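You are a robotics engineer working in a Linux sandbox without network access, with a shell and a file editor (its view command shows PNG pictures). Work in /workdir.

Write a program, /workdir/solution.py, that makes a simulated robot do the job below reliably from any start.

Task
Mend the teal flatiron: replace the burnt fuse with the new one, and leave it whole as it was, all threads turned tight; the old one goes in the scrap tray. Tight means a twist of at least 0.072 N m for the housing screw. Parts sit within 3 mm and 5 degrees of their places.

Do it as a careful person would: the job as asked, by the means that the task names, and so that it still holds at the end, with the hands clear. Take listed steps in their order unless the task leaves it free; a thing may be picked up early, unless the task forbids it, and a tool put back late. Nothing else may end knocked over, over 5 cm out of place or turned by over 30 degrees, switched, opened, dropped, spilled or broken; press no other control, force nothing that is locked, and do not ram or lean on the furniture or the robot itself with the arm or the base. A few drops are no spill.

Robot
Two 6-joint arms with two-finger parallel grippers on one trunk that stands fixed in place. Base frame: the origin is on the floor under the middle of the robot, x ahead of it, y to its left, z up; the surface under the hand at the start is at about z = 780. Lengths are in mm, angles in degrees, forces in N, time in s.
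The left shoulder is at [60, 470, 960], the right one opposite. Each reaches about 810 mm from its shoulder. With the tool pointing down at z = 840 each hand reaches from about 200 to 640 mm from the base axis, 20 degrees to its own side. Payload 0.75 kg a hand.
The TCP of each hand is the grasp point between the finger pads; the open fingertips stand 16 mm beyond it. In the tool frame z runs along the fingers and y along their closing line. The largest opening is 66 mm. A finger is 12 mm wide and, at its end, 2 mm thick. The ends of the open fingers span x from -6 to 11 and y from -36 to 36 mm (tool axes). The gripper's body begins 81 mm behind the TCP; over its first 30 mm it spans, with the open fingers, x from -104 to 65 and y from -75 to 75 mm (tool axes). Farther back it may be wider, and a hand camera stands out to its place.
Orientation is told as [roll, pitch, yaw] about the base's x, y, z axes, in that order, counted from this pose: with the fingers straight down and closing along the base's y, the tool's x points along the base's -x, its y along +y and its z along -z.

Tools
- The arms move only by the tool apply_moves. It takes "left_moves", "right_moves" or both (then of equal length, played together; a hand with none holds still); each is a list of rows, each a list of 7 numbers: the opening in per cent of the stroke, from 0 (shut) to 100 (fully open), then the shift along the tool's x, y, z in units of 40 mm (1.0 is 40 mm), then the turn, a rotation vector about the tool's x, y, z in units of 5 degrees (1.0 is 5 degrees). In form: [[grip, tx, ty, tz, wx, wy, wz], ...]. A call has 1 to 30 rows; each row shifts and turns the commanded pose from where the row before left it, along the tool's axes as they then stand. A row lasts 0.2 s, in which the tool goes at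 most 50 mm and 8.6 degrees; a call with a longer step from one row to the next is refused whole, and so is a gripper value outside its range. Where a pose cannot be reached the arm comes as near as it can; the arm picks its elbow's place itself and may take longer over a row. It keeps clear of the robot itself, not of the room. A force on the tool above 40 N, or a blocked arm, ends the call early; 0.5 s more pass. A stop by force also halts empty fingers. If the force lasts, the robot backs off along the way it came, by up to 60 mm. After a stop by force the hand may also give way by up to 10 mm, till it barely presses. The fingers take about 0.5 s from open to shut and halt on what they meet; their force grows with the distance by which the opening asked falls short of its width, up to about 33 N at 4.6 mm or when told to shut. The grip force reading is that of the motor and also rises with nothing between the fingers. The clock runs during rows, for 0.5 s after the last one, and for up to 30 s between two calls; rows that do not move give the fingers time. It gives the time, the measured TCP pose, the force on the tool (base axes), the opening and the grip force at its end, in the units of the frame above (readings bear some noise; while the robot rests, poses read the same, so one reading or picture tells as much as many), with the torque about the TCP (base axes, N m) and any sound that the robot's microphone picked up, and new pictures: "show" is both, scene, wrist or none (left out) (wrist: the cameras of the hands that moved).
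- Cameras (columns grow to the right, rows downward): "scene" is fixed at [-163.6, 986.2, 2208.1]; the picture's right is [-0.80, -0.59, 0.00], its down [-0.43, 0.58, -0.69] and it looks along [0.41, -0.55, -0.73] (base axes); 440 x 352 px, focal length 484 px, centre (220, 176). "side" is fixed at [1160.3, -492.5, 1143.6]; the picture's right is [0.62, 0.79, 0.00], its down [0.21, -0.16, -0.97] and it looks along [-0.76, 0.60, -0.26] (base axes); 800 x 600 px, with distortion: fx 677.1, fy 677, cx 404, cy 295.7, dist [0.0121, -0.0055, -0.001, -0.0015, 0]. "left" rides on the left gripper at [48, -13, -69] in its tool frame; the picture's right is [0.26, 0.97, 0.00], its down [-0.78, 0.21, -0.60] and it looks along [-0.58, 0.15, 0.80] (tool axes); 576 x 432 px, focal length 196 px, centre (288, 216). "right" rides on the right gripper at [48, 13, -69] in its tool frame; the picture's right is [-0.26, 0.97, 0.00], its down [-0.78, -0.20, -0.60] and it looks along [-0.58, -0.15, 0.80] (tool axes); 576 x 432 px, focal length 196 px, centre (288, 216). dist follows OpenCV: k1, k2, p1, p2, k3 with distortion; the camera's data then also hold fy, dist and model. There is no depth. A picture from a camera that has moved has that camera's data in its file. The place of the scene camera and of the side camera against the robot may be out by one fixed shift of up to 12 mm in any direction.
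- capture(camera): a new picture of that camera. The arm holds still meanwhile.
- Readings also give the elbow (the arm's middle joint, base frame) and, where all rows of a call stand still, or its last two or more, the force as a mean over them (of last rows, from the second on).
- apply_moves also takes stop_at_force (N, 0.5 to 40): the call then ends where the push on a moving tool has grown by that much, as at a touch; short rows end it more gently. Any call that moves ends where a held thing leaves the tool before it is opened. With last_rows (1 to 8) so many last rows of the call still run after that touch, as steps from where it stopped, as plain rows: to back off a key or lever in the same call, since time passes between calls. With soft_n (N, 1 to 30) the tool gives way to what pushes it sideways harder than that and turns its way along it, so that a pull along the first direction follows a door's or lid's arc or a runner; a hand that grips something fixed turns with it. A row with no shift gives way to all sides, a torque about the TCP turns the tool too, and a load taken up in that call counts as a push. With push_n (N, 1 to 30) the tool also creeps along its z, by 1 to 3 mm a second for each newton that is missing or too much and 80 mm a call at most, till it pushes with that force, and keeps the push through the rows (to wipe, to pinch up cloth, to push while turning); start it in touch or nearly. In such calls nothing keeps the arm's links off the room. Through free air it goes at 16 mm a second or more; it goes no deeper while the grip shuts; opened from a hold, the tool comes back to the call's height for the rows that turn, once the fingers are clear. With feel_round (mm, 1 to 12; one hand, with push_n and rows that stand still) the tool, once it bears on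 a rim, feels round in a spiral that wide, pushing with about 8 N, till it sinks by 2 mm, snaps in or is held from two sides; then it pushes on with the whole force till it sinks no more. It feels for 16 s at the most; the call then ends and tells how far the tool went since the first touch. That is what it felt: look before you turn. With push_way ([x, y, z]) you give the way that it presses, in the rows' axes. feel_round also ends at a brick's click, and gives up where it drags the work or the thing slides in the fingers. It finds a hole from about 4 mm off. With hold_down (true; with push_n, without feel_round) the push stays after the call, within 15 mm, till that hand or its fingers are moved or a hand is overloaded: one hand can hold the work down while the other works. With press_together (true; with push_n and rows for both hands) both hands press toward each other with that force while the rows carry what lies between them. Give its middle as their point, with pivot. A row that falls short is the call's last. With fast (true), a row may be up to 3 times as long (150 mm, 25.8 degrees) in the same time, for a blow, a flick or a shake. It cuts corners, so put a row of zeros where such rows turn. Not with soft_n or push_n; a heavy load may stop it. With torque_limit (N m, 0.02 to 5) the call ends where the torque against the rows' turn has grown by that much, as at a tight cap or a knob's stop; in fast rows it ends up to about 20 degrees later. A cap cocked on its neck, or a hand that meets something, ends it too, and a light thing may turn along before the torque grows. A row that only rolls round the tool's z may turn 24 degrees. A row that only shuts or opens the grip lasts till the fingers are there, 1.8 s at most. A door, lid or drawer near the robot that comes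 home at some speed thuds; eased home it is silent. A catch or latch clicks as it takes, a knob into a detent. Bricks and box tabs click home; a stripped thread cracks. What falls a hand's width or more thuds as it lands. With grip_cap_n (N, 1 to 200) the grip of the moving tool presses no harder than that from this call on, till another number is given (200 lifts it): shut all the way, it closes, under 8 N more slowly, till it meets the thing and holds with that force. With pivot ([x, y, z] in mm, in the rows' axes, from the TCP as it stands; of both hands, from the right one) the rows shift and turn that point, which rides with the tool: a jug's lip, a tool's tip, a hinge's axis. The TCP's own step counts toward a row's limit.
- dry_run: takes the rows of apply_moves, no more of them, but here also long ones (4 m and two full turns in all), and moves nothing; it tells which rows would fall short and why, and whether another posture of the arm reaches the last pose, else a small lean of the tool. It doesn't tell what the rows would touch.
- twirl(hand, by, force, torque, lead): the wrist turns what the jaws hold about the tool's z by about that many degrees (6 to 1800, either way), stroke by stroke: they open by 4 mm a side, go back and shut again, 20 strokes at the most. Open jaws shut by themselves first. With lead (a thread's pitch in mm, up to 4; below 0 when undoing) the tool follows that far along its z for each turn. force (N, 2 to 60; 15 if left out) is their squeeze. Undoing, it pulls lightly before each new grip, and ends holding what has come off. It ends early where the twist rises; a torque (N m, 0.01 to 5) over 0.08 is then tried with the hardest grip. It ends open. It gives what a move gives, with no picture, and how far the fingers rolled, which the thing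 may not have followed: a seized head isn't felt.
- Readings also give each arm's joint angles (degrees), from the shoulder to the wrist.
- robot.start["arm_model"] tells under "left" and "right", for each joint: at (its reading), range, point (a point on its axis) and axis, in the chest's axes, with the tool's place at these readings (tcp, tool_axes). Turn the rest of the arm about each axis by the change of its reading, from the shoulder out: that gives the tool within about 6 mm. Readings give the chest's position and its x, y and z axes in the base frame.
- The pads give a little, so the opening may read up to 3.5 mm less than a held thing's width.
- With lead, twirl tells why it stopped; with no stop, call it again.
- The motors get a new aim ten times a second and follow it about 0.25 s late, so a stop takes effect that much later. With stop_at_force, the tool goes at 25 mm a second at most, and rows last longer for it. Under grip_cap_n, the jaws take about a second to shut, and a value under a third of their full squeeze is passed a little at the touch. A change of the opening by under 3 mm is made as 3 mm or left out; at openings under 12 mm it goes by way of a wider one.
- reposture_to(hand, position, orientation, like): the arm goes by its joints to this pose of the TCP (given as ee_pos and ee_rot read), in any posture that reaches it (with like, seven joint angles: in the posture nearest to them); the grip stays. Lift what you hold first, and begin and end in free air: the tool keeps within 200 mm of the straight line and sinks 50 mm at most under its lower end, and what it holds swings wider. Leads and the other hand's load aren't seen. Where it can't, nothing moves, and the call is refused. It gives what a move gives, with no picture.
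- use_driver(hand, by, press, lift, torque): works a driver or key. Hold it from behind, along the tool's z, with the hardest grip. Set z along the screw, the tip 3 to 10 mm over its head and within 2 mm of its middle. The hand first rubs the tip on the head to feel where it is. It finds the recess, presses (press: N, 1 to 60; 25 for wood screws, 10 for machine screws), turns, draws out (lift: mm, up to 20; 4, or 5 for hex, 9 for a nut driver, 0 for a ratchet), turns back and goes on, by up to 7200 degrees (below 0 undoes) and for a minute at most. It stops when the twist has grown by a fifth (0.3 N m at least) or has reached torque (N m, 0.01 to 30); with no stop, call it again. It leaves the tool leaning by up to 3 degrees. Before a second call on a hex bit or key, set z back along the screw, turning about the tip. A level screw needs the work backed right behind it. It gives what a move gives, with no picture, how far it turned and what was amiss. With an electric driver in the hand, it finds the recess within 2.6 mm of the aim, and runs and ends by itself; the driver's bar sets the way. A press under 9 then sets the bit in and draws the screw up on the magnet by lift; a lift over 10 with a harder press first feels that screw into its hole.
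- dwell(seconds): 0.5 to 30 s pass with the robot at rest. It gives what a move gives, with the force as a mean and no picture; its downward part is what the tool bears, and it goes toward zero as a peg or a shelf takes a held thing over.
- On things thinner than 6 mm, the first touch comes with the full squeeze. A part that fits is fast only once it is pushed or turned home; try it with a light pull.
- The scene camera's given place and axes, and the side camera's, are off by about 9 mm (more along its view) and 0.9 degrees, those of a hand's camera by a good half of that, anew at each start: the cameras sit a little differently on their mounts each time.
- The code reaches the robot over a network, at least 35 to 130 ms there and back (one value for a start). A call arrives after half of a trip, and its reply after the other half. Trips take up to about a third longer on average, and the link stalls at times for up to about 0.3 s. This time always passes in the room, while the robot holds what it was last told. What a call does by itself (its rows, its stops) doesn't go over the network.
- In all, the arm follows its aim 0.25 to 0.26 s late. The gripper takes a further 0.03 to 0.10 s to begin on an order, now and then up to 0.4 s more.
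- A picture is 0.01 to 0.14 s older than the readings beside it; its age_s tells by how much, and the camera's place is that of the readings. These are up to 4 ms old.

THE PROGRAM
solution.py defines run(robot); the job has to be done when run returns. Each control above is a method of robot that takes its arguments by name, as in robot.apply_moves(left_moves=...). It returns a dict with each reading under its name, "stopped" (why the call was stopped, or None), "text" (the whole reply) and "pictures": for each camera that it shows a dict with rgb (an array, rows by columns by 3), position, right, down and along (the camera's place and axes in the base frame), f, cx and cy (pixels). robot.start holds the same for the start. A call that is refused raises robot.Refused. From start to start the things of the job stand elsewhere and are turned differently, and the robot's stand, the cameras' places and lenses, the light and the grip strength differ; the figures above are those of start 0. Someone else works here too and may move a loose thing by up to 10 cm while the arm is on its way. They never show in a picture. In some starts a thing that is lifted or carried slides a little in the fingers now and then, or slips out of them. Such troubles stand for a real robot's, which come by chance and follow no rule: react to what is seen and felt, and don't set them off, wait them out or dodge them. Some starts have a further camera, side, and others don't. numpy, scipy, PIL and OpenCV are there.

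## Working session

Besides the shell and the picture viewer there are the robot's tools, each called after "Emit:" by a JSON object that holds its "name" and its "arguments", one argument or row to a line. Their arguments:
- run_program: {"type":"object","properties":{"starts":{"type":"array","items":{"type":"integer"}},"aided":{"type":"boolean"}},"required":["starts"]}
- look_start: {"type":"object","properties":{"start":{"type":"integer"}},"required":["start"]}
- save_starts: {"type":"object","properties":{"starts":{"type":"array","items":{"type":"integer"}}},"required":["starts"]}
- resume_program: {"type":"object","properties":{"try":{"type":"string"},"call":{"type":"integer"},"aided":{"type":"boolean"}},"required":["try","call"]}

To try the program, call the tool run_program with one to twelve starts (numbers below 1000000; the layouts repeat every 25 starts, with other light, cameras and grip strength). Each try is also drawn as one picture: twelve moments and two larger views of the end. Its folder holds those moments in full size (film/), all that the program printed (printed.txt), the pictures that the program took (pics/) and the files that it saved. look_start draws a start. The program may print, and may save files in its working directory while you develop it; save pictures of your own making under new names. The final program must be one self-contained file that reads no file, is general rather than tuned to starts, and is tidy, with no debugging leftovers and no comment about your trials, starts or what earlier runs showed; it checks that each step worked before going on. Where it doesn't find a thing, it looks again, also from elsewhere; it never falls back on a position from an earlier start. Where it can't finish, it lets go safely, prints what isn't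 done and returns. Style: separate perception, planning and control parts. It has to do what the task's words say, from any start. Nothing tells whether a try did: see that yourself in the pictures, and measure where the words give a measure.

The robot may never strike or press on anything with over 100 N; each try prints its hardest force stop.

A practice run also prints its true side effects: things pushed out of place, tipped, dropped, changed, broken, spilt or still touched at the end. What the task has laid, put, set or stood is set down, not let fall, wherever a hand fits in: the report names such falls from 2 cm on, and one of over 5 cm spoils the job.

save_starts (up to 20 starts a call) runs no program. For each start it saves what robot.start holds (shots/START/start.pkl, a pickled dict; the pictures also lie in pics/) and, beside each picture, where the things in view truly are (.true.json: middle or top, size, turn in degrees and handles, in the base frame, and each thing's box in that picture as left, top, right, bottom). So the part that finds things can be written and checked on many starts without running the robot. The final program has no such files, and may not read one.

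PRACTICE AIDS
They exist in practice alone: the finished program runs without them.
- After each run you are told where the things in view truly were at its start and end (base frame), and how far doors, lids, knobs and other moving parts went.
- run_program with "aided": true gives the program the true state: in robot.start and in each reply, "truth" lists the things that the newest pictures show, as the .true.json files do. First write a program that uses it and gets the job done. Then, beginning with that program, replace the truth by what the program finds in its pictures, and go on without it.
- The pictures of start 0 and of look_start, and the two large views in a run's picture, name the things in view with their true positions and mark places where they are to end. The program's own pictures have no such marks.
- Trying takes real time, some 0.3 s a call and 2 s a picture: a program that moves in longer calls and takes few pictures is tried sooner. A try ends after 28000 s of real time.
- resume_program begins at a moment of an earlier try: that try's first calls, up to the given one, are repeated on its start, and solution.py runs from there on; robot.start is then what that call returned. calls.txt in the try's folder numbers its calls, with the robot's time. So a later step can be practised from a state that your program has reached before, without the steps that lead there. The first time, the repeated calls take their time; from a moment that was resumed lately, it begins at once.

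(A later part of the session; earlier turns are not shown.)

```bash
cd /workdir; ls; wc -l src/*; cat src/e_arm.py
```

```text
__pycache__
bak
data
dev
mock
pics
runs
shots
solution.py
src
start0
v
   127 src/a_geometry.py
    43 src/b_calib.py
   189 src/c_shapes.py
   476 src/c_vision.py
   430 src/d_plan.py
   221 src/e_arm.py
   728 src/f_job.py
  2214 total


class Mishap(Exception):
    """A step did not work out. It may at another try, after a new look."""


class Caught(Mishap):
    """A part does not come out of the iron."""


class Stuck(Exception):
    """The job cannot go on."""


class Arm:
    """One arm, moved in true poses, with the joints' friction made up for."""

    LEADS = np.array([[0.12, -0.2, 0.1, 0.1, 0.25, 0.15], [-0.14, -0.4, -0.7, -0.15, -0.4, -0.2]])
    JUMP = np.array([0.04, 0.1, 0.15, 0.12, 0.12, 0.15])
    MOST_PULL = np.array([1.2, 3.0, 2.5, 1.5, 2.2, 2.2])
    SHOULDER_LOAD = -2.1
    STRAIGHTEST = 4.0
    STROKE = 66.0

    def __init__(self, robot, side):
        self.robot, self.side = robot, side
        start = robot.start
        self.chain = Chain(start["arm_model"][side], np.array(start["chest position"]).round())
        self.sounds = ""
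        self.take(start)
        self.picture = start["pictures"][side]
        axes = np.array([self.picture["right"], self.picture["down"], self.picture["along"]]).T
        camera = frame(self.picture["position"], Rotation.from_matrix(axes).as_matrix())
        self.calibration = Calibration(self.chain, inverse(self.read_pose) @ camera)
        self.doubt = 25.0
        self.gains = np.ones(3)
        self.command = self.q.copy()
        self.opening = min(self.gap, self.STROKE)

    def take(self, reply):
        """Keeps the readings of a reply."""
        self.reply = reply
        self.read_pose = pose_of_reading(reply[self.side + "_ee_pos"], reply[self.side + "_ee_rot"])
        q = self.chain.joints_of(reply[self.side + "_joint angles"])
        pose, jacobian = self.chain.forward(q, True)
        weights = np.array([0.4, 0.4, 0.4, 1, 1, 1])
        system = np.vstack([jacobian * weights[:, None], np.eye(6)])
        self.q = q + np.linalg.lstsq(system, np.r_[offset(pose, self.read_pose) * weights, np.zeros(6)], rcond=None)[0]
        self.force = np.array(reply.get(self.side + "_mean force", reply[self.side + "_force"]))
        self.gap = reply[self.side + "_finger_gap"]
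        self.sounds += "".join(line for line in reply["text"].splitlines() if "heard" in line)

    @property
    def pose(self):
        return self.calibration.tool(self.q)

    @property
    def popped(self):
        """Whether the last catch that was heard let go."""
        return "pop" in self.sounds.rpartition("snap")[2]

    def view(self):
        self.picture = self.robot.capture(camera=self.side)["pictures"][self.side]
        view = View(self.picture, self.calibration, self.q.copy(), self.gap)
        view.develop(self.gains)
        return view

    def lead(self, q, direction):
        """How far each command has to run ahead of its joint to move it in the given direction."""
        lead = np.where(direction > 0, self.LEADS[0], self.LEADS[1])
        if direction[1] < 0:
            lead[1] += self.SHOULDER_LOAD * np.hypot(*(self.chain.forward(q)[:2, 3] - self.chain.shoulder[:2])) / 500
        return lead

    @property
    def idle(self):
        """The command at which friction holds every joint still."""
        return self.q + (self.lead(self.q, -np.ones(6)) + self.LEADS[0]) / 2

    def resync(self):
        """Makes the robot's commanded pose the one kept here, with no joint pulling."""
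        command = self.idle
        pose = self.chain.forward(command)
        angles = Rotation.from_matrix(pose[:3, :3] @ TOOL_DOWN).as_euler("xyz", degrees=True)
        with contextlib.suppress(self.robot.Refused):
            self.take(self.robot.reposture_to(hand=self.side, position=pose[:3, 3].tolist(),
                                              orientation=angles.tolist(), like=self.reply[self.side + "_joint angles"]))
            self.command = command

    def send(self, rows, **options):
        """Sends rows of opening (mm), shift (mm) and turn (degrees). Returns why the robot stopped early, or None."""
        rows = (np.array(rows, float) / np.r_[self.STROKE / 100, 40, 40, 40, 5, 5, 5]).round(7).tolist()
        for first in range(0, len(rows), 30):
            self.take(self.robot.apply_moves(**{self.side + "_moves": rows[first:first + 30]}, **options))
            if self.reply["stopped"]:
                self.command = self.q.copy()
                return self.reply["stopped"]
        return None

    def play(self, commands, rest=1, **options):
        """Sends joint commands, one a row, and some rows at rest."""
        poses = [self.chain.forward(self.command)]
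        for command in commands:
            self.command = np.clip(command, self.chain.low + 1, self.chain.high - 1)
            self.command[2] = max(command[2], self.chain.crank + self.STRAIGHTEST)
            last, pose = poses[-1], self.chain.forward(self.command)
            gap = offset(last, pose)
            pieces = int(max(np.linalg.norm(gap[:3]) / 48, np.linalg.norm(gap[3:]) / 8.4)) + 1
            poses += [blend(last, pose, (i + 1) / pieces) for i in range(pieces)]
        steps = [inverse(a) @ b for a, b in zip(poses, poses[1:])] + [np.eye(4)] * rest
        return self.send([np.r_[self.opening, step[:3, 3], turn_of(step)] for step in steps], **options)

    def follow(self, path):
        """Moves through joint angles, one set a row."""
        commands, lead, turned_at = [], self.command - self.q, self.q.copy()
        for q in path:
            moving = np.abs(q - turned_at) > 0.06
            lead = np.where(moving, self.lead(q, q - turned_at), lead)
            turned_at = np.where(moving, q, turned_at)
            commands.append(q + lead)
        return self.play(commands)

    def line(self, target, step=20.0):
        """Moves straight to a pose, by so many mm a row."""
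        start = self.pose
        gap = offset(start, target)
        count = int(max(np.linalg.norm(gap[:3]) / step, np.linalg.norm(gap[3:]) / 7.0)) + 1
        return self.follow([self.calibration.joints(blend(start, target, (i + 1) / count)) for i in range(count)])

    def motions(self, focus):
        """How a point that rides with the tool moves, and how the tool turns, for one degree of each joint."""
        pose, jacobian = self.chain.forward(self.q, True)
        jacobian[:3] += np.radians(np.cross(jacobian[3:].T, pose[:3, :3] @ focus)).T
        return jacobian

    def error(self, target, focus):
        return offset(self.pose @ frame(focus), target @ frame(focus))

    def nudge(self, target, tolerance=(0.5, 0.5, 1.0, 0.9, 0.9, 0.6), focus=(0, 0, 0)):
        """One correction toward a pose, by those joints that help more than their stick-slip harms."""
        scale = 1 / np.array(tolerance)
        error, jacobian = self.error(target, focus) * scale, self.motions(focus) * scale[:, None]
        best = None
        for used in itertools.product((True, False), repeat=6):
            used = np.array(used)
            change = np.zeros(6)
            change[used] = np.linalg.lstsq(jacobian[:, used], error, rcond=None)[0]
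            cost = np.sum((jacobian @ change - error) ** 2) + np.sum((jacobian[:, used] * self.JUMP[used]) ** 2) * 0.5
            if used.any() and (best is None or cost < best[0]):
                best = cost, change, used
        _, change, used = best
        wanted = self.q + change + self.lead(self.q, change) - np.sign(change) * self.JUMP
        further = self.command + change * 0.8
        command = np.where(change > 0, np.maximum(wanted, further), np.minimum(wanted, further))
        command = np.where(used, command, self.command)
        return self.play([np.clip(command, self.idle - self.MOST_PULL, self.idle + self.MOST_PULL)])

    def settle(self, target, across=0.5, along=1.5, twist=0.6, focus=(0, 0, 0), tries=6):
        """Corrects the pose until the readings show it near enough: sideways, in height and in heading."""
        tolerance = across, across, along, 0.9, 0.9, twist
        for _ in range(tries):
            if (np.abs(self.error(target, focus)) < tolerance).all() or self.force[2] > 12:
                break
            self.nudge(target, tolerance, focus)

    def thread(self, target, focus, twist):
        """Takes a point that rides with the tool down through its place at a pose, by the shoulder alone."""
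        motion = self.motions(focus)[:3, 1]
        self.settle(shifted(target, 3 * motion / motion[2]), 0.3, 1.0, twist, focus, 12)
        change = np.zeros(6)
        change[1] = (self.error(target, focus)[2] - 2) / motion[2]
        return self.play([np.where(change != 0, self.q + change + self.lead(self.q, change), self.idle)])

    def roll(self, angle, **options):
        return self.play([self.command + (0, 0, 0, 0, 0, angle)], **options)

    def sink(self, target, beyond=0.0, step=3.0, bearing=5.0, free=None, focus=(0, 0, 0), up=UP):
        """Goes down to a pose, or beyond it, in short steps and well centred, until the hand bears on something.

        Returns the height over the pose at which it ends, and whether it bears.
        """
        forces, height = [], np.inf
        for _ in range(60):
            before, height = height, self.pose[2, 3] - target[2, 3]
            if free is not None and height < 3 and self.force[2] > free + bearing:
                return height, True
            if height + beyond < (0.7 if before - height > 0.15 else 1.6):
                break
            stopped = self.nudge(shifted(target, up / up[2] * max(height - step, -beyond)), focus=focus)
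            forces.append(self.force[2])
            if stopped or forces[-1] > (min(np.median(forces[:3]), 2.0) if free is None else free + 2) + bearing:
                return self.pose[2, 3] - target[2, 3], True
        return self.pose[2, 3] - target[2, 3], False

    def grip(self, opening, rest=2):
        self.opening = opening
        return self.play([], rest)

    @contextlib.contextmanager
    def pinching(self, force):
        """Keeps the fingers closing with a small force meanwhile, and then opens them as before."""
        opening, self.opening = self.opening, 0.0
        try:
            self.play([], 10, grip_cap_n=force)
            yield
        finally:
            self.opening = opening
            self.play([], 4, grip_cap_n=200)

    def press(self, force):
        """Pushes straight down for a moment. The command is not known after that, until a resync."""
        self.send([np.r_[self.opening, np.zeros(6)]] * 8, push_n=force, push_way=(-self.pose[2, :3]).tolist())
        self.command = self.q.copy()

    def strokes(self, count, angle, opening, shut):
        """Opens, rolls back, shuts and rolls on by an angle, so many times; ends shut."""
        def rows(grip, roll):
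            pieces = max(2, int(np.ceil(abs(roll) / 23)))
            return [[grip, 0, 0, 0, 0, 0, share] for share in [0] + [roll / pieces] * pieces + [0]]
        self.opening = shut
        return self.send((rows(opening, -angle) + rows(shut, angle)) * count)
```

```bash
cd /workdir; sed -n 1,380p src/f_job.py
```

```text
class Job:
    """The steps of the repair."""

    TRIES = 8
    THREAD, PITCH = 6.15, 0.8
    STROKE_OPENING, LIGHT_GRIP, WIDE_OPENING = 13.5, 5.5, 30.0
    HEAVY, PINCH = 7.3, 2.0
    ARC = (0.25, 2.0), (0.6, 3.5), (1, 4.0), (1, 1.5)

    def __init__(self, robot):
        self.arms = [Arm(robot, side) for side in ("left", "right")]
        self.parts = iron_parts()
        whole = [SOLEPLATE, BURNT_FUSE, SKIRT, TANK, HOUSING, *HEADS.values(), NEEDLE, HEEL]
        self.bench = Bench(Thing(whole, frame((430, 60, 790)), "iron"))
        self.iron, self.tray = self.bench.iron, Thing([TRAY], np.eye(4), "scrap tray")
        self.planner = Planner(self.bench, self.arms)
        self.at_work = list(self.arms)
        self.held = self.grip = self.helper = self.fallen = None
        self.parked = []
        self.out = dict.fromkeys(SCREWS, 0.0)

    def steps(self):
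        heel, housing, tank, skirt, old, new, needle = self.parts.values()
        return [
            ("find the iron, the new fuse and the scrap tray", self.survey),
            ("take the heel rest off", lambda: self.take_off(heel, [housing, tank, skirt])),
            ("free the needle", lambda: self.free_needle(needle)),
            ("undo the nose screw", lambda: self.undo("nose")),
            ("undo the rear screw", lambda: self.undo("rear")),
            ("take the housing off", lambda: self.open_up(housing, [tank, skirt])),
            ("take the tank off", lambda: self.take_off(tank, [skirt])),
            ("take the skirt off", lambda: self.take_off(skirt, [])),
            ("put the burnt fuse in the scrap tray", lambda: self.scrap(old)),
            ("fit the new fuse", lambda: self.put_on(new)),
            ("put the skirt on", lambda: self.put_on(skirt)),
            ("put the tank on", lambda: self.put_on(tank)),
            ("put the housing on", lambda: self.put_on(housing)),
            ("turn the nose screw tight", lambda: self.do_up("nose")),
            ("turn the rear screw tight", lambda: self.do_up("rear")),
            ("push the needle home", lambda: self.seat_needle(needle)),
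            ("put the heel rest on", lambda: self.put_on(heel))]

    def run(self):
        steps = self.steps()
        try:
            while steps:
                self.attempt(steps[0][1])
                steps.pop(0)
        except (Stuck, self.arms[0].robot.Refused) as trouble:
            print("Stopped:", trouble)
            print("Not done:", "; ".join(name for name, _ in steps))
        try:
            self.let_go()
            self.use(None)
        except (Mishap, Stuck) as trouble:
            print("The hands are not at rest:", trouble)

    def attempt(self, step):
        for tries_left in range(self.TRIES)[::-1]:
            try:
                self.let_go()
                self.recover()
                return step()
            except Mishap as mishap:
                if not tries_left:
                    raise Stuck(mishap)

    # Moving

    def use(self, arm):
        """Sends the other arm to rest, unless it holds the iron."""
        for other in [other for other in self.at_work if other not in (arm, self.helper)]:
            self.travel(other, rest_pose(other))
            self.at_work.remove(other)
        if arm and arm not in self.at_work:
            self.at_work.append(arm)

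    def travel(self, arm, goal):
        carrying = self.held and self.grip.arm is arm
        path = self.planner.route(arm, goal, *((self.held, self.grip.pose) if carrying else ()))
        if path is None:
            raise Mishap("no clear way for the %s hand" % arm.side)
        self.check(arm, arm.follow(path))
        arm.resync()

    def check(self, arm, stopped=None):
        """Makes sure that a move went through and that what is carried is still there."""
        if self.held and self.grip.arm is arm:
            self.held.pose = arm.pose @ inverse(self.grip.pose)
            if arm.gap < self.grip.hold.width - 4:
                self.lost()
        if stopped:
            arm.resync()
            raise Mishap(stopped)

    def lost(self):
        part, arm = self.held, self.grip.arm
        self.held, self.fallen = None, part
        self.back_off(arm)
        raise Mishap("the %s slipped from the fingers" % part.name)

    def back_off(self, arm, height=45):
        arm.resync()
        self.check(arm, arm.line(within_reach(arm, raised(arm.pose, height)), 12))

    # Looking

    def look(self, arm, pose=None):
        if pose is not None:
            self.use(arm)
            self.travel(arm, pose)
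        view = arm.view()
        arm.gains = arm.gains * view.balance(self.bench.board, self.bench.others())
        return view

    def chart(self, arm, pose):
        """Looks from a pose with the hand wide open, and notes where the board is bare."""
        arm.opening = arm.STROKE
        view = self.look(arm, pose)
        self.bench.map.update(view, self.bench.others())
        return view

    def overviews(self, points):
        """Views from above of one point after another."""
        for point, turned in points:
            for arm in self.planner.nearest_first(point):
                pose = self.planner.overview(arm, point, turned=turned)
                if pose is not None:
                    yield self.chart(arm, pose)
                    break

    def search(self, thing, near, spread=70.0):
        """Looks for a thing round a place, and then farther and farther from it."""
        def wanted(places):
            return 1 / (1 + (np.linalg.norm(places - near, axis=1) / spread) ** 4)

        for arm, pose, point in itertools.islice(self.planner.lookouts(wanted, 170, self.at_work), 12):
            view = self.chart(arm, pose)
            guess = thing.at(self.bench.laid(thing, point, 0))
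            found = candidates([view], guess, self.bench.board, self.bench.others(thing), 170, thing.headings)
            for score, pose in found[:2]:
                if score > max(0.35, 0.8 * found[0][0]) and self.inspect(thing, pose):
                    return
        raise Stuck("the %s is nowhere to be seen" % thing.name)

    def inspect(self, thing, pose):
        """Looks from close by whether a thing lies about at a pose."""
        known, thing.pose = thing.pose, pose
        for arm, pose in self.planner.close_ups(thing, self.at_work)[:1]:
            if self.bench.seek(thing, [self.look(arm, pose)], 25, thing.headings):
                return True
        thing.pose = known
        return False

    def locate(self, thing, arm, tool, opening):
        """Looks at a thing from over the pose at which the hand is to work on it."""
        before, arm.opening = thing.pose, opening
        pose = self.planner.vantage(arm, thing, tool, opening)
        if pose is None:
            raise Mishap("no place to look from")
        view = self.look(arm, pose)
        if not (self.bench.confirm(thing, [view]) or self.bench.seek(thing, [view], 40, range(-24, 25, 8))):
            if thing in self.parts.values():
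                self.fallen = thing
            else:
                self.search(thing, thing.place)
            raise Mishap("the %s is not where it had been" % thing.name)
        if np.linalg.norm(thing.place - apply(before, thing.middle)) > 9 or abs(offset(before, thing.pose)[5]) > 7:
            raise Mishap("the %s has moved" % thing.name)

    def recover(self):
        """Finds a part that has slipped or been moved. It may be back in its seat, or lie askew."""
        part, iron = self.fallen, self.iron
        if part is None:
            return
        board = self.bench.board.pose[2, 3]
        foot = np.clip(part.pose[2, 3] + part.foot, board, board + POST_TOP)
        part.pose = self.bench.laid(part, part.place, heading(part.pose), foot)
        views = [self.chart(arm, pose) for arm, pose in self.planner.close_ups(part, self.at_work, 160)[:3]]
        seats = part.seats(iron.pose)
        if not self.bench.seek_fallen(part, views, seats):
            part.pose, part.askew = self.bench.laid(part, part.place, heading(part.pose)), False
            self.search(part, part.place)
        self.fallen = None
        self.parked = [other for other in self.parked if other is not part]
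        gaps = [np.abs(offset(part.pose, seat)) for seat in seats]
        if not part.snap and any((gap < (9, 9, 3, 2, 2, 5)).all() for gap in gaps):
            self.count_as_seated(part)
        self.bench.confirm(iron, views)

    def survey(self):
        for arm in self.arms:
            arm.resync()
        self.find_iron()
        views = [view for arm in self.at_work + [arm for arm in self.arms if arm not in self.at_work]
                 for view in self.calibrate(arm)]
        for view in views:
            self.bench.map.update(view, [self.iron])
        self.bench.loose = []
        for thing in (self.tray, self.parts["new fuse"]):
            self.search(thing, apply(self.bench.board.pose, (-200, -50, 0)), 170)
            self.bench.loose.append(thing)

    def find_iron(self):
        for x, y in ((430, 90), (430, -90), (450, 300), (450, -300), (560, 120), (560, -120), (300, 0)):
            point = np.array([x, y, 800.0])
            arm = self.planner.nearest_first(point)[0]
            self.use(arm)
            self.iron.pose = self.bench.board.pose = frame((x, y, 790))
            for radius in (220, 70):
                pose = within_reach(arm, aimed(point, 270, 22, bearing(arm, point)))
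                self.check(arm, arm.line(pose, 30))
                view = arm.view()
                view.balance(self.bench.board, [self.iron])
                if not self.bench.seek(self.iron, [view], radius, spread=Bench.UNSURE, reaches=Bench.FAR):
                    break
                point = self.iron.place * (1, 1, 0) + (0, 0, 800)
                self.iron.pose = self.bench.laid(self.iron, point, heading(self.iron.pose))
            else:
                self.bench.board.pose = self.iron.pose
                return
        raise Stuck("the iron is nowhere to be seen")

    def calibrate(self, arm):
        """Learns an arm's errors from views of the iron, the board and its own fingers."""
        first = not any(other.calibration.values.any() for other in self.arms)
        board, iron, views, found = self.bench.board, self.iron, [], []
        free = (15, 15, 8, 0.01, 0.01, 4) if first else (0.01,) * 6
        for k, pose in enumerate(self.planner.calibration_poses(arm, 8)):
            arm.opening = (66.0, 36.0, 66.0, 16.0)[k % 4]
            view, known = self.look(arm, pose), iron.pose
            if self.bench.seek(iron, [view], 50, (-6, 0, 6), Bench.UNSURE, Bench.FAR):
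                views.append(view)
                found += self.bench.sighting(iron, [view], Bench.UNSURE, reaches=(3, 2)).outlines
                iron.pose = known
                calibrate(arm.calibration, [found], [], [iron], [free], 30)
                calibrate(arm.calibration, [found], [], [iron], [free], 3)
                board.pose = iron.pose if first else board.pose
        if len(views) < 5:
            raise Mishap("too few views of the iron")
        for reach, finger_reach in ((8, 14), (6, 10), (4, 6), (3, 4), (2, 3), (2, 2)):
            outlines = [[Outline(view, thing, [other] + view.fingers).search(reach) for view in views]
                        for thing, other in ((iron, board), (board, iron))]
            fingers = [(Outline(view, view.fingers[k], [view.fingers[1 - k]]).search(finger_reach), k)
                       for view in views for k in (0, 1)]
            calibrate(arm.calibration, outlines, fingers, [iron, board], [free, free], 0.5 * finger_reach)
            if first:
                board.pose = raised(board.pose, iron.pose[2, 3] - board.pose[2, 3])
        if self.bench.sighting(iron, views, (0.01,) * 6, reaches=(2,)).quality < 0.6:
            raise Mishap("the views of the iron do not agree")
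        arm.doubt = 0.0
        return views

    # Taking and putting

    def pick(self, part, grip):
        """Grips a part where it lies or sits and lifts it clear."""
        if part in self.bench.loose:
            self.close_on(part, grip)
            height = self.planner.way_up(part)[-1, 2]
            self.held, self.grip, part.askew = part, grip, False
            return self.back_off(grip.arm, height)
        with self.steadied(grip):
            self.close_on(self.iron, grip)
            self.draw_out(part, grip)

    @contextlib.contextmanager
    def steadied(self, grip):
        """Has the other hand hold the iron down meanwhile, if the grip calls for it."""
        if grip.helper is None:
            yield
            return
        arm, tool = grip.helper
        self.locate(self.iron, arm, self.iron.pose @ tool, 20)
        tool, arm.opening = self.iron.pose @ tool, 0.0
        try:
            self.check(arm, arm.line(raised(tool, 30)))
            self.check(arm, arm.line(raised(tool, 10), 6))
            height, bears = arm.sink(tool, beyond=7, step=4, bearing=8, free=0.0)
            if not bears or abs(height) > 5:
                raise Mishap("the %s hand does not get to hold the iron" % arm.side)
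            self.helper, self.bench.hands = arm, [Thing([OTHER_HAND], arm.pose)]
            yield
        finally:
            self.helper, self.bench.hands = None, []
            self.back_off(arm)
            self.use(grip.arm)

    def draw_out(self, part, grip):
        """Lifts a gripped part out of the iron; puts it back if the iron hangs on it."""
        arm, start = grip.arm, grip.arm.pose
        part.pose = self.iron.pose
        self.iron.shapes = [shape for shape in self.iron.shapes if shape not in part.shapes]
        self.bench.loose.append(part)
        self.held, self.grip = part, grip
        self.check(arm, arm.line(raised(start, 20), 3))
        caught = BURNT_FUSE in part.shapes and not arm.popped
        if HOUSING in part.shapes:
            self.weigh_up()
            caught = np.linalg.norm(offset(grip.pose, self.grip.pose)[3:]) > 4
        for shift in self.planner.way_out(part):
            if not caught and arm.force[2] > -self.HEAVY:
                self.check(arm, arm.line(shifted(start, shift), 5))
        if caught or arm.force[2] < -self.HEAVY:
            arm.sink(start, step=5, free=0.0)
            self.leave_in_seat()
            raise Caught("the %s does not come free" % part.name)

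    def leave_in_seat(self):
        part = self.held
        self.release()
        self.count_as_seated(part)

    def count_as_seated(self, part):
        part.askew = False
        self.bench.loose.remove(part)
        self.iron.shapes += part.shapes

    def recheck(self, arm, thing):
        if not self.bench.confirm(thing, [self.look(arm)], Bench.CLOSE):
            self.back_off(arm, 25)
            raise Mishap("the %s is not where it was" % thing.name)

    def close_on(self, thing, grip):
        arm, hold = grip.arm, grip.hold
        arm.sounds = ""
        self.locate(thing, arm, thing.pose @ grip.pose, hold.opening)
        up = thing.pose[:3, 2] if thing.askew else UP
        self.check(arm, arm.line(shifted(thing.pose @ grip.pose, 30 * up)))
        self.check(arm, arm.line(shifted(thing.pose @ grip.pose, 18 * up), 6))
        self.recheck(arm, thing)
        tool = thing.pose @ grip.pose
        arm.settle(shifted(tool, 18 * up), 0.7, 3)
        height, _ = arm.sink(tool, step=6, up=up)
        if height < 2.5:
            arm.settle(tool, 0.5, 1.2, tries=4)
            arm.grip(0, 3)
            if abs(arm.gap - hold.width) < 2.5:
                return
            arm.grip(hold.opening)
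        self.back_off(arm)
        raise Mishap("the fingers did not get hold")

    def weigh_up(self):
        """Measures how the held part lies in the fingers. Returns the view."""
        part, grip = self.held, self.grip
        self.check(grip.arm)
        view = self.look(grip.arm)
        closing = np.abs(grip.pose[:3, 1])
        spread = np.r_[3 - 2.3 * closing, 2 + 4 * closing]
        for scale, reaches in ((1, (8, 5, 3, 2)), (2.5, (20, 14, 9, 5, 3, 2))):
            seen = self.bench.sighting(part, [view], spread * scale, reaches=reaches, pivot=np.array(grip.hold.touch))
            if seen.quality > 0.5:
                part.pose = seen.pose
                self.grip = grip._replace(pose=inverse(seen.pose) @ view.tool)
                break
        return view

    def release(self):
        """Opens the fingers, draws the hand up and leaves the part where the hand had it."""
        part, grip, arm = self.held, self.grip, self.grip.arm
        self.check(arm)
        self.held = None
        arm.resync()
        arm.grip(grip.hold.opening, 3)
        self.back_off(arm)

    def set_down(self, pose):
        """Stands the held part at a pose on the board or in the tray."""
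        part, arm = self.held, self.grip.arm
        self.travel(arm, within_reach(arm, raised(pose, 48) @ self.grip.pose))
        self.weigh_up()
        tool = self.tool_for(pose)
        self.check(arm, arm.line(raised(tool, 16), 8))
        height, _ = arm.sink(tool, beyond=2.0, step=5, bearing=4)
        if height > 7:
            self.back_off(arm)
            raise Mishap("the spot for the %s is taken" % part.name)
```

```bash
cd /workdir; sed -n 381,730p src/f_job.py
```

```text
        grip = self.grip
        self.release()
        part.pose = pose
        self.locate(part, arm, tool, grip.hold.opening)

    def tool_for(self, pose):
        """The tool's pose that brings the held part to a pose, or to its place if the arm cannot turn it so."""
        tool = pose @ self.grip.pose
        if reachable(self.grip.arm, raised(tool, 15), 604):
            return tool
        touch = np.array(self.grip.hold.touch)
        return pose @ frame(touch) @ frame(rotation=self.grip.rotation) @ frame(-apply(inverse(self.grip.pose), touch))

    def let_go(self):
        """Stands what the hand still holds on the nearest free spot."""
        if self.held:
            part, grip = self.held, self.grip
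            self.back_off(grip.arm, 20)
            spots = self.planner.spots(part, self.bench.others(part))
            for pose in sorted(spots, key=lambda spot: np.linalg.norm(offset(part.pose, spot))):
                if self.planner.can_hold(grip, part, pose, self.planner.LIFT, self.planner.obstacles(part)):
                    return self.set_down(pose)
            raise Stuck("no room to set the %s down" % part.name)

    def take_off(self, part, next_parts):
        if part in self.parked:
            grip = self.any_grip(part)
            return self.locate(part, grip.arm, part.pose @ grip.pose, grip.hold.opening)
        later = [self.parts["burnt fuse"], self.parts["new fuse"]]
        move = self.planner.parking([part] + next_parts, later)
        if move:
            list(self.overviews([(apply(move.pose, part.middle), 0)]))
            move = self.planner.parking([part] + next_parts, later)
        if not move:
            list(self.overviews([(apply(self.bench.board.pose, (x, -60, 0)), 0) for x in (-250, 0, 250)]))
            raise Mishap("no room for the " + part.name)
        self.pick(part, move.grip)
        self.parked.append(part)
        self.set_down(move.pose)

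    def open_up(self, housing, next_parts):
        """Takes the housing off. If a screw holds it, or it drops back, both screws are seen to again."""
        for end in () if housing in self.bench.loose else SCREWS:
            self.undo(end)
        try:
            self.take_off(housing, next_parts)
        except Mishap as mishap:
            if self.fallen or isinstance(mishap, Caught):
                self.out = dict.fromkeys(SCREWS, self.THREAD + (1.0 if self.fallen else -0.5))
            raise

    def any_grip(self, part):
        grips = self.planner.first_grips(part)
        if not grips:
            raise Stuck("the %s is out of reach" % part.name)
        return grips[0]

    def bring(self, part, goals, way):
        """Gets a part into a grip that reaches one of its goals, by way of the board if need be."""
        for _ in range(3):
            move, direct = self.planner.carry(part, goals, way)
            if move is None:
                raise Mishap("no grip takes the %s to its place" % part.name)
            self.pick(part, move.grip)
            if direct:
                return move.pose
            self.set_down(move.pose)
        raise Mishap("the %s does not get within reach" % part.name)

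    def scrap(self, fuse):
        for view in self.overviews([(self.tray.place, 0)]):
            if not self.bench.confirm(self.tray, [view], (8, 8, 0.7, 0.3, 0.3, 6)):
                self.search(self.tray, self.tray.place)
        floor = self.tray.pose[2, 3] + TRAY_FLOOR
        goals = [self.bench.laid(fuse, self.tray.place, heading(self.tray.pose) + yaw, floor) for yaw in range(0, 360, 30)]
        self.set_down(self.bring(fuse, goals, self.planner.LIFT))

    def put_on(self, part):
        if part not in self.bench.loose:
            grip = self.any_grip(part)
            return self.locate(self.iron, grip.arm, self.iron.pose @ grip.pose, grip.hold.opening)
        way = self.planner.way_out(part)
        turned = inverse(self.iron.pose) @ self.bring(part, part.seats(self.iron.pose), way)
        arm = self.grip.arm
        self.travel(arm, shifted(self.iron.pose @ turned, way[-1] + (0, 0, 6)) @ self.grip.pose)
        for gate in part.gates:
            if not any(self.insert(part, gate, turned, aside) for aside in spiral(13)):
                self.check(arm, arm.line(shifted(self.iron.pose @ turned, way[-1]) @ self.grip.pose, 5))
                raise Mishap("the %s does not go in" % part.name)
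        tool = arm.pose
        self.leave_in_seat()
        self.locate(self.iron, arm, tool, self.grip.hold.opening)

    def insert(self, part, gate, turned, aside):
        """Lowers the held part through a gate, and after the last one into its seat. Returns whether it went."""
        arm = self.grip.arm
        seen = self.bench.sighting(self.iron, [self.weigh_up()], (1.5, 1.5, 0.5, 0.2, 0.2, 1))
        if seen.quality > 0.55 and seen.count > 60:
            self.iron.pose = seen.pose
        tool = self.tool_for(shifted(self.iron.pose @ turned, aside))
        focus = apply(inverse(self.grip.pose), gate.point)
        if arm.pose[2, 3] - tool[2, 3] > gate.height + 8:
            self.check(arm, arm.line(raised(tool, gate.height + 7), 4))
        self.check(arm, arm.thread(raised(tool, gate.height), focus, np.clip(70 / part.size, 0.25, 0.8)))
        arm.sounds = ""
        if gate is part.gates[-1]:
            height, bears = arm.sink(tool, beyond=4.0, bearing=6, focus=focus)
            self.check(arm)
            went = height < 3.5 and bears and self.snap_in(arm, part.snap)
        else:
            went = not arm.sink(raised(tool, gate.height - 11), focus=focus)[1] and self.needle_hangs()
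        if not went:
            arm.resync()
            self.check(arm, arm.line(raised(tool, gate.height + 9), 4))
        return went

    def snap_in(self, arm, force):
        """Pushes what is under the hand home, if it takes a push. Returns whether it is home."""
        for more in (0, 6, 12) if force else ():
            if "snap" not in arm.sounds:
                arm.press(force + more)
        return not force or "snap" in arm.sounds

    def needle_hangs(self):
        """Whether the needle hangs in the held housing, or stands on something and is pushed up."""
        view = self.weigh_up()
        housing = Thing([HOUSING], self.held.pose)
        down, up = (Sighting([view], Thing([NEEDLE], raised(housing.pose, rise)), [housing], (1.5, 1.5, 1.5, 2, 2, 0.1))
                    for rise in (0, 9))
        return down.count < 15 or down.quality > max(up.quality, 0.4)

    # The needle

    def free_needle(self, needle):
        """Pulls the needle out of its catch and leaves it in the housing."""
        self.any_grip(needle)
        grip = next(self.planner.steadied_first(needle, self.planner.first_grips(needle)))
        arm = grip.arm
        with self.steadied(grip):
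            self.close_on(self.iron, grip)
            tool = arm.pose
            self.check(arm, arm.line(raised(tool, 12), 3))
            free = arm.popped or grip.helper is not None and arm.force[2] > -5
            arm.sink(raised(tool, 3 * free), step=5)
            arm.grip(grip.hold.opening)
            self.back_off(arm)
        if not free:
            raise Mishap("the needle does not come free")
        self.iron.shapes = [LOOSE_NEEDLE if shape is NEEDLE else shape for shape in self.iron.shapes]
        self.parts["housing"].shapes = [HOUSING, LOOSE_NEEDLE]

    def seat_needle(self, needle):
        self.iron.shapes = [NEEDLE if shape is LOOSE_NEEDLE else shape for shape in self.iron.shapes]
        grip = self.any_grip(needle)
        arm = grip.arm
        self.locate(self.iron, arm, self.iron.pose @ grip.pose, 20)
        top = apply(self.iron.pose, (NEEDLE_X, 0, NEEDLE.high[2]))
        tool = frame(top, (self.iron.pose @ grip.pose)[:3, :3]) @ frame((-PAD_X, 0, -TIP_Z))
        arm.opening = 6.0
        self.check(arm, arm.line(raised(tool, 14), 10))
        arm.settle(raised(tool, 14), 0.8, 3)
        arm.sounds = ""
        height, _ = arm.sink(tool, beyond=4.0)
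        home = height < 6 and self.snap_in(arm, needle.snap)
        self.back_off(arm)
        if not home:
            raise Mishap("the needle does not snap home")

    # The screws

    def rise(self, end):
        return self.PITCH * np.clip(self.out[end], 0, self.THREAD)

    def at_screw(self, stance, roll=0.0, ahead=0.7):
        return stance_pose(stance, self.iron.pose, roll, self.rise(stance.end), ahead)

    def stand_over(self, end):
        """Brings a hand over a screw, and stands the screw up if it leans in its hole."""
        stance = self.planner.stance(end)
        if stance is None:
            raise Stuck("the %s screw is out of reach" % end)
        arm = stance.arm
        self.iron.shapes = [shape for shape in self.iron.shapes if shape is not HEADS[end]]
        self.locate(self.iron, arm, self.at_screw(stance), self.WIDE_OPENING)
        self.check(arm, arm.line(raised(self.at_screw(stance), 26), 12))
        for _ in range(5):
            self.check(arm, arm.line(raised(self.at_screw(stance), 16), 6))
            leaning = self.sight_screw(stance)
            if leaning is None:
                arm.opening = self.STROKE_OPENING + 2
                return stance
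            self.stand_up(stance, leaning)
        self.back_off(arm, 25)
        raise Mishap("the %s screw does not stand in its hole" % end)

    def sight_screw(self, stance):
        """Corrects the iron's pose from a view of a screw. Returns how far its head leans aside, or None."""
        view = self.look(stance.arm)
        known = self.bench.confirm(self.iron, [view], Bench.CLOSE)
        place = apply(self.iron.pose, (SCREWS[stance.end], 0, DECK + 1.6 + self.rise(stance.end)))
        found = find_head(view, place)
        if found is not None and np.linalg.norm(found - place) < 3:
            self.iron.pose = shifted(self.iron.pose, found - place)
        elif not known:
            self.back_off(stance.arm, 25)
            raise Mishap("the %s screw is not where it was" % stance.end)
        elif found is not None and self.out[stance.end] > self.THREAD - 1:
            return found - place
        return None

    def stand_up(self, stance, leaning):
        """Pinches the head of a loose screw that leans in its hole, and draws it up and over the hole.

        If the closing fingers swing it round instead, it is left so for another look.
        """
        arm, upright = stance.arm, raised(self.at_screw(stance, ahead=2.5), 0.8)
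        ahead = unit(upright[:3, 0] * (1, 1, 0))
        along, across = leaning @ ahead, abs(np.cross(ahead, leaning)[2])
        start = shifted(upright, ahead * min(along, max(along - 3, 0)))
        self.check(arm, arm.line(raised(start, 12), 6))
        arm.sink(start, step=4)
        arm.settle(start, 0.6, 0.8)
        with arm.pinching(self.PINCH):
            for share, rise in self.ARC if arm.gap > 10 or across < 3 else ():
                arm.settle(shifted(start, rise * UP - share * along * ahead), 0.6, 0.7, tries=2 + 2 * (share == 1))

    def astray(self, arm, tool):
        """Whether the fingers stand too far from a screw's middle for a good grip."""
        error = offset(arm.pose, tool)
        return np.linalg.norm(error[:2]) > 1.7 or np.linalg.norm(error[3:]) > 2.5

    def ready(self, stance, tool, bearing):
        """Brings the open fingers round the screw's head and lets them touch the deck."""
        arm = stance.arm
        for _ in range(4):
            height = arm.pose[2, 3] - tool[2, 3]
            if height > 4 or self.astray(arm, tool):
                over = raised(tool, max(height, 4))
                arm.resync()
                self.check(arm, arm.line(over))
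                arm.settle(over, 0.7, 2.5, tries=4)
            height, bears = arm.sink(tool, beyond=6, step=2.5, bearing=bearing, free=0.0)
            if height > 3.3:
                break
            if bears and not self.astray(arm, tool):
                return
        self.back_off(arm, 25)
        raise Mishap("the fingers do not get round the %s screw" % stance.end)

    def roll_to(self, stance, roll):
        stance.arm.roll(roll - turn_of(inverse(self.at_screw(stance)) @ stance.arm.pose)[2], rest=0)

    def turn_screw(self, stance, goal, hard=False):
        """Strokes until a screw should be so many turns out.

        A free thread is run with a light grip, just off the deck. Hard strokes are short and bear on the deck.
        """
        arm, end, misses = stance.arm, stance.end, 0
        sense = np.sign(self.out[end] - goal)
        swing, ahead, shut = (12 * sense, 2.0, 0.0) if hard else (stance.swing * sense, 0.7, self.LIGHT_GRIP)
        self.roll_to(stance, swing)
        while sense * (self.out[end] - goal) > 0:
            tool = self.at_screw(stance, swing, ahead)
            if hard or misses or self.astray(arm, tool) or arm.pose[2, 3] - tool[2, 3] > 1.3:
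                self.ready(stance, tool, 5 if hard else 3)
            if not hard:
                arm.resync()
            for _ in range(1 if hard else 5):
                stopped = arm.strokes(3, 2 * swing, self.STROKE_OPENING, shut)
                misses = misses + 1 if stopped or not 6.5 < arm.gap < 10 else 0
                self.out[end] -= (not misses) * 6 * swing / 360 * 0.92 * np.cos(np.radians(stance.lean)) ** 2
                if misses or sense * (self.out[end] - goal) <= 0 or self.astray(arm, self.at_screw(stance, swing)):
                    break
            arm.grip(self.STROKE_OPENING, 1)
            if self.sight_screw(stance) is not None or misses > 3:
                self.back_off(arm, 25)
                raise Mishap("the fingers do not get the %s screw" % end)

    def resists(self, stance, sense):
        """Whether a screw holds out against two of three firm turns one way."""
        arm, stops = stance.arm, 0
        self.roll_to(stance, -11 * sense)
        self.ready(stance, self.at_screw(stance, -11 * sense, 2.0), 3)
        for tried in range(1, 4):
            arm.resync()
            arm.grip(0, 3)
            stops += 6.5 < arm.gap < 10 and "torque" in (arm.roll(22 * sense, torque_limit=0.02) or "")
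            arm.grip(self.STROKE_OPENING, 1)
            if 2 in (stops, tried - stops):
                break
            self.roll_to(stance, -11 * sense)
        return stops == 2

    def stands_out(self, stance, height):
        """Feels whether a screw's head reaches to a height over the deck."""
        arm, over = stance.arm, raised(self.at_screw(stance, ahead=2.0), height)
        arm.resync()
        self.check(arm, arm.line(over))
        arm.settle(over, 0.8, 0.6)
        arm.grip(self.LIGHT_GRIP, 3)
        there = arm.gap > 6.5
        arm.grip(self.STROKE_OPENING)
        return there

    def undo(self, end):
        free = self.THREAD + 1.2
        if self.out[end] >= free:
            return
        stance = self.stand_over(end)
        for _ in range(4 if self.out[end] < 1 else 0):
            self.turn_screw(stance, self.out[end] + 0.25, hard=True)
            if not self.resists(stance, -1):
                break
            self.out[end] = 0.0
        self.turn_screw(stance, free)
        out = self.stands_out(stance, 5.5)
        self.back_off(stance.arm, 25)
        if not out:
            self.out[end] = 0.0
            raise Mishap("the %s screw has not come out" % end)

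    def do_up(self, end):
        self.out[end] = np.clip(self.out[end], 0, self.THREAD)
        stance = self.stand_over(end)
        for goal in -0.3 - 0.7 * np.arange(6):
            self.turn_screw(stance, goal)
            if self.resists(stance, 1):
                break
        self.turn_screw(stance, self.out[end] - 0.45, hard=True)
        tight = self.resists(stance, 1)
        out = self.stands_out(stance, 4.5)
        self.back_off(stance.arm, 25)
        if out or not tight:
            self.out[end] = self.THREAD * out
            raise Mishap("the %s screw has not gone tight" % end)
        self.iron.shapes.append(HEADS[end])


def spiral(count):
    """Small shifts to try, the nearest first."""
    yield np.zeros(3)
    for k in range(count - 1):
        angle = 2.4 * k
        yield 0.75 * np.sqrt(k) * np.array([np.cos(angle), np.sin(angle), 0])


def run(robot):
    Job(robot).run()
```

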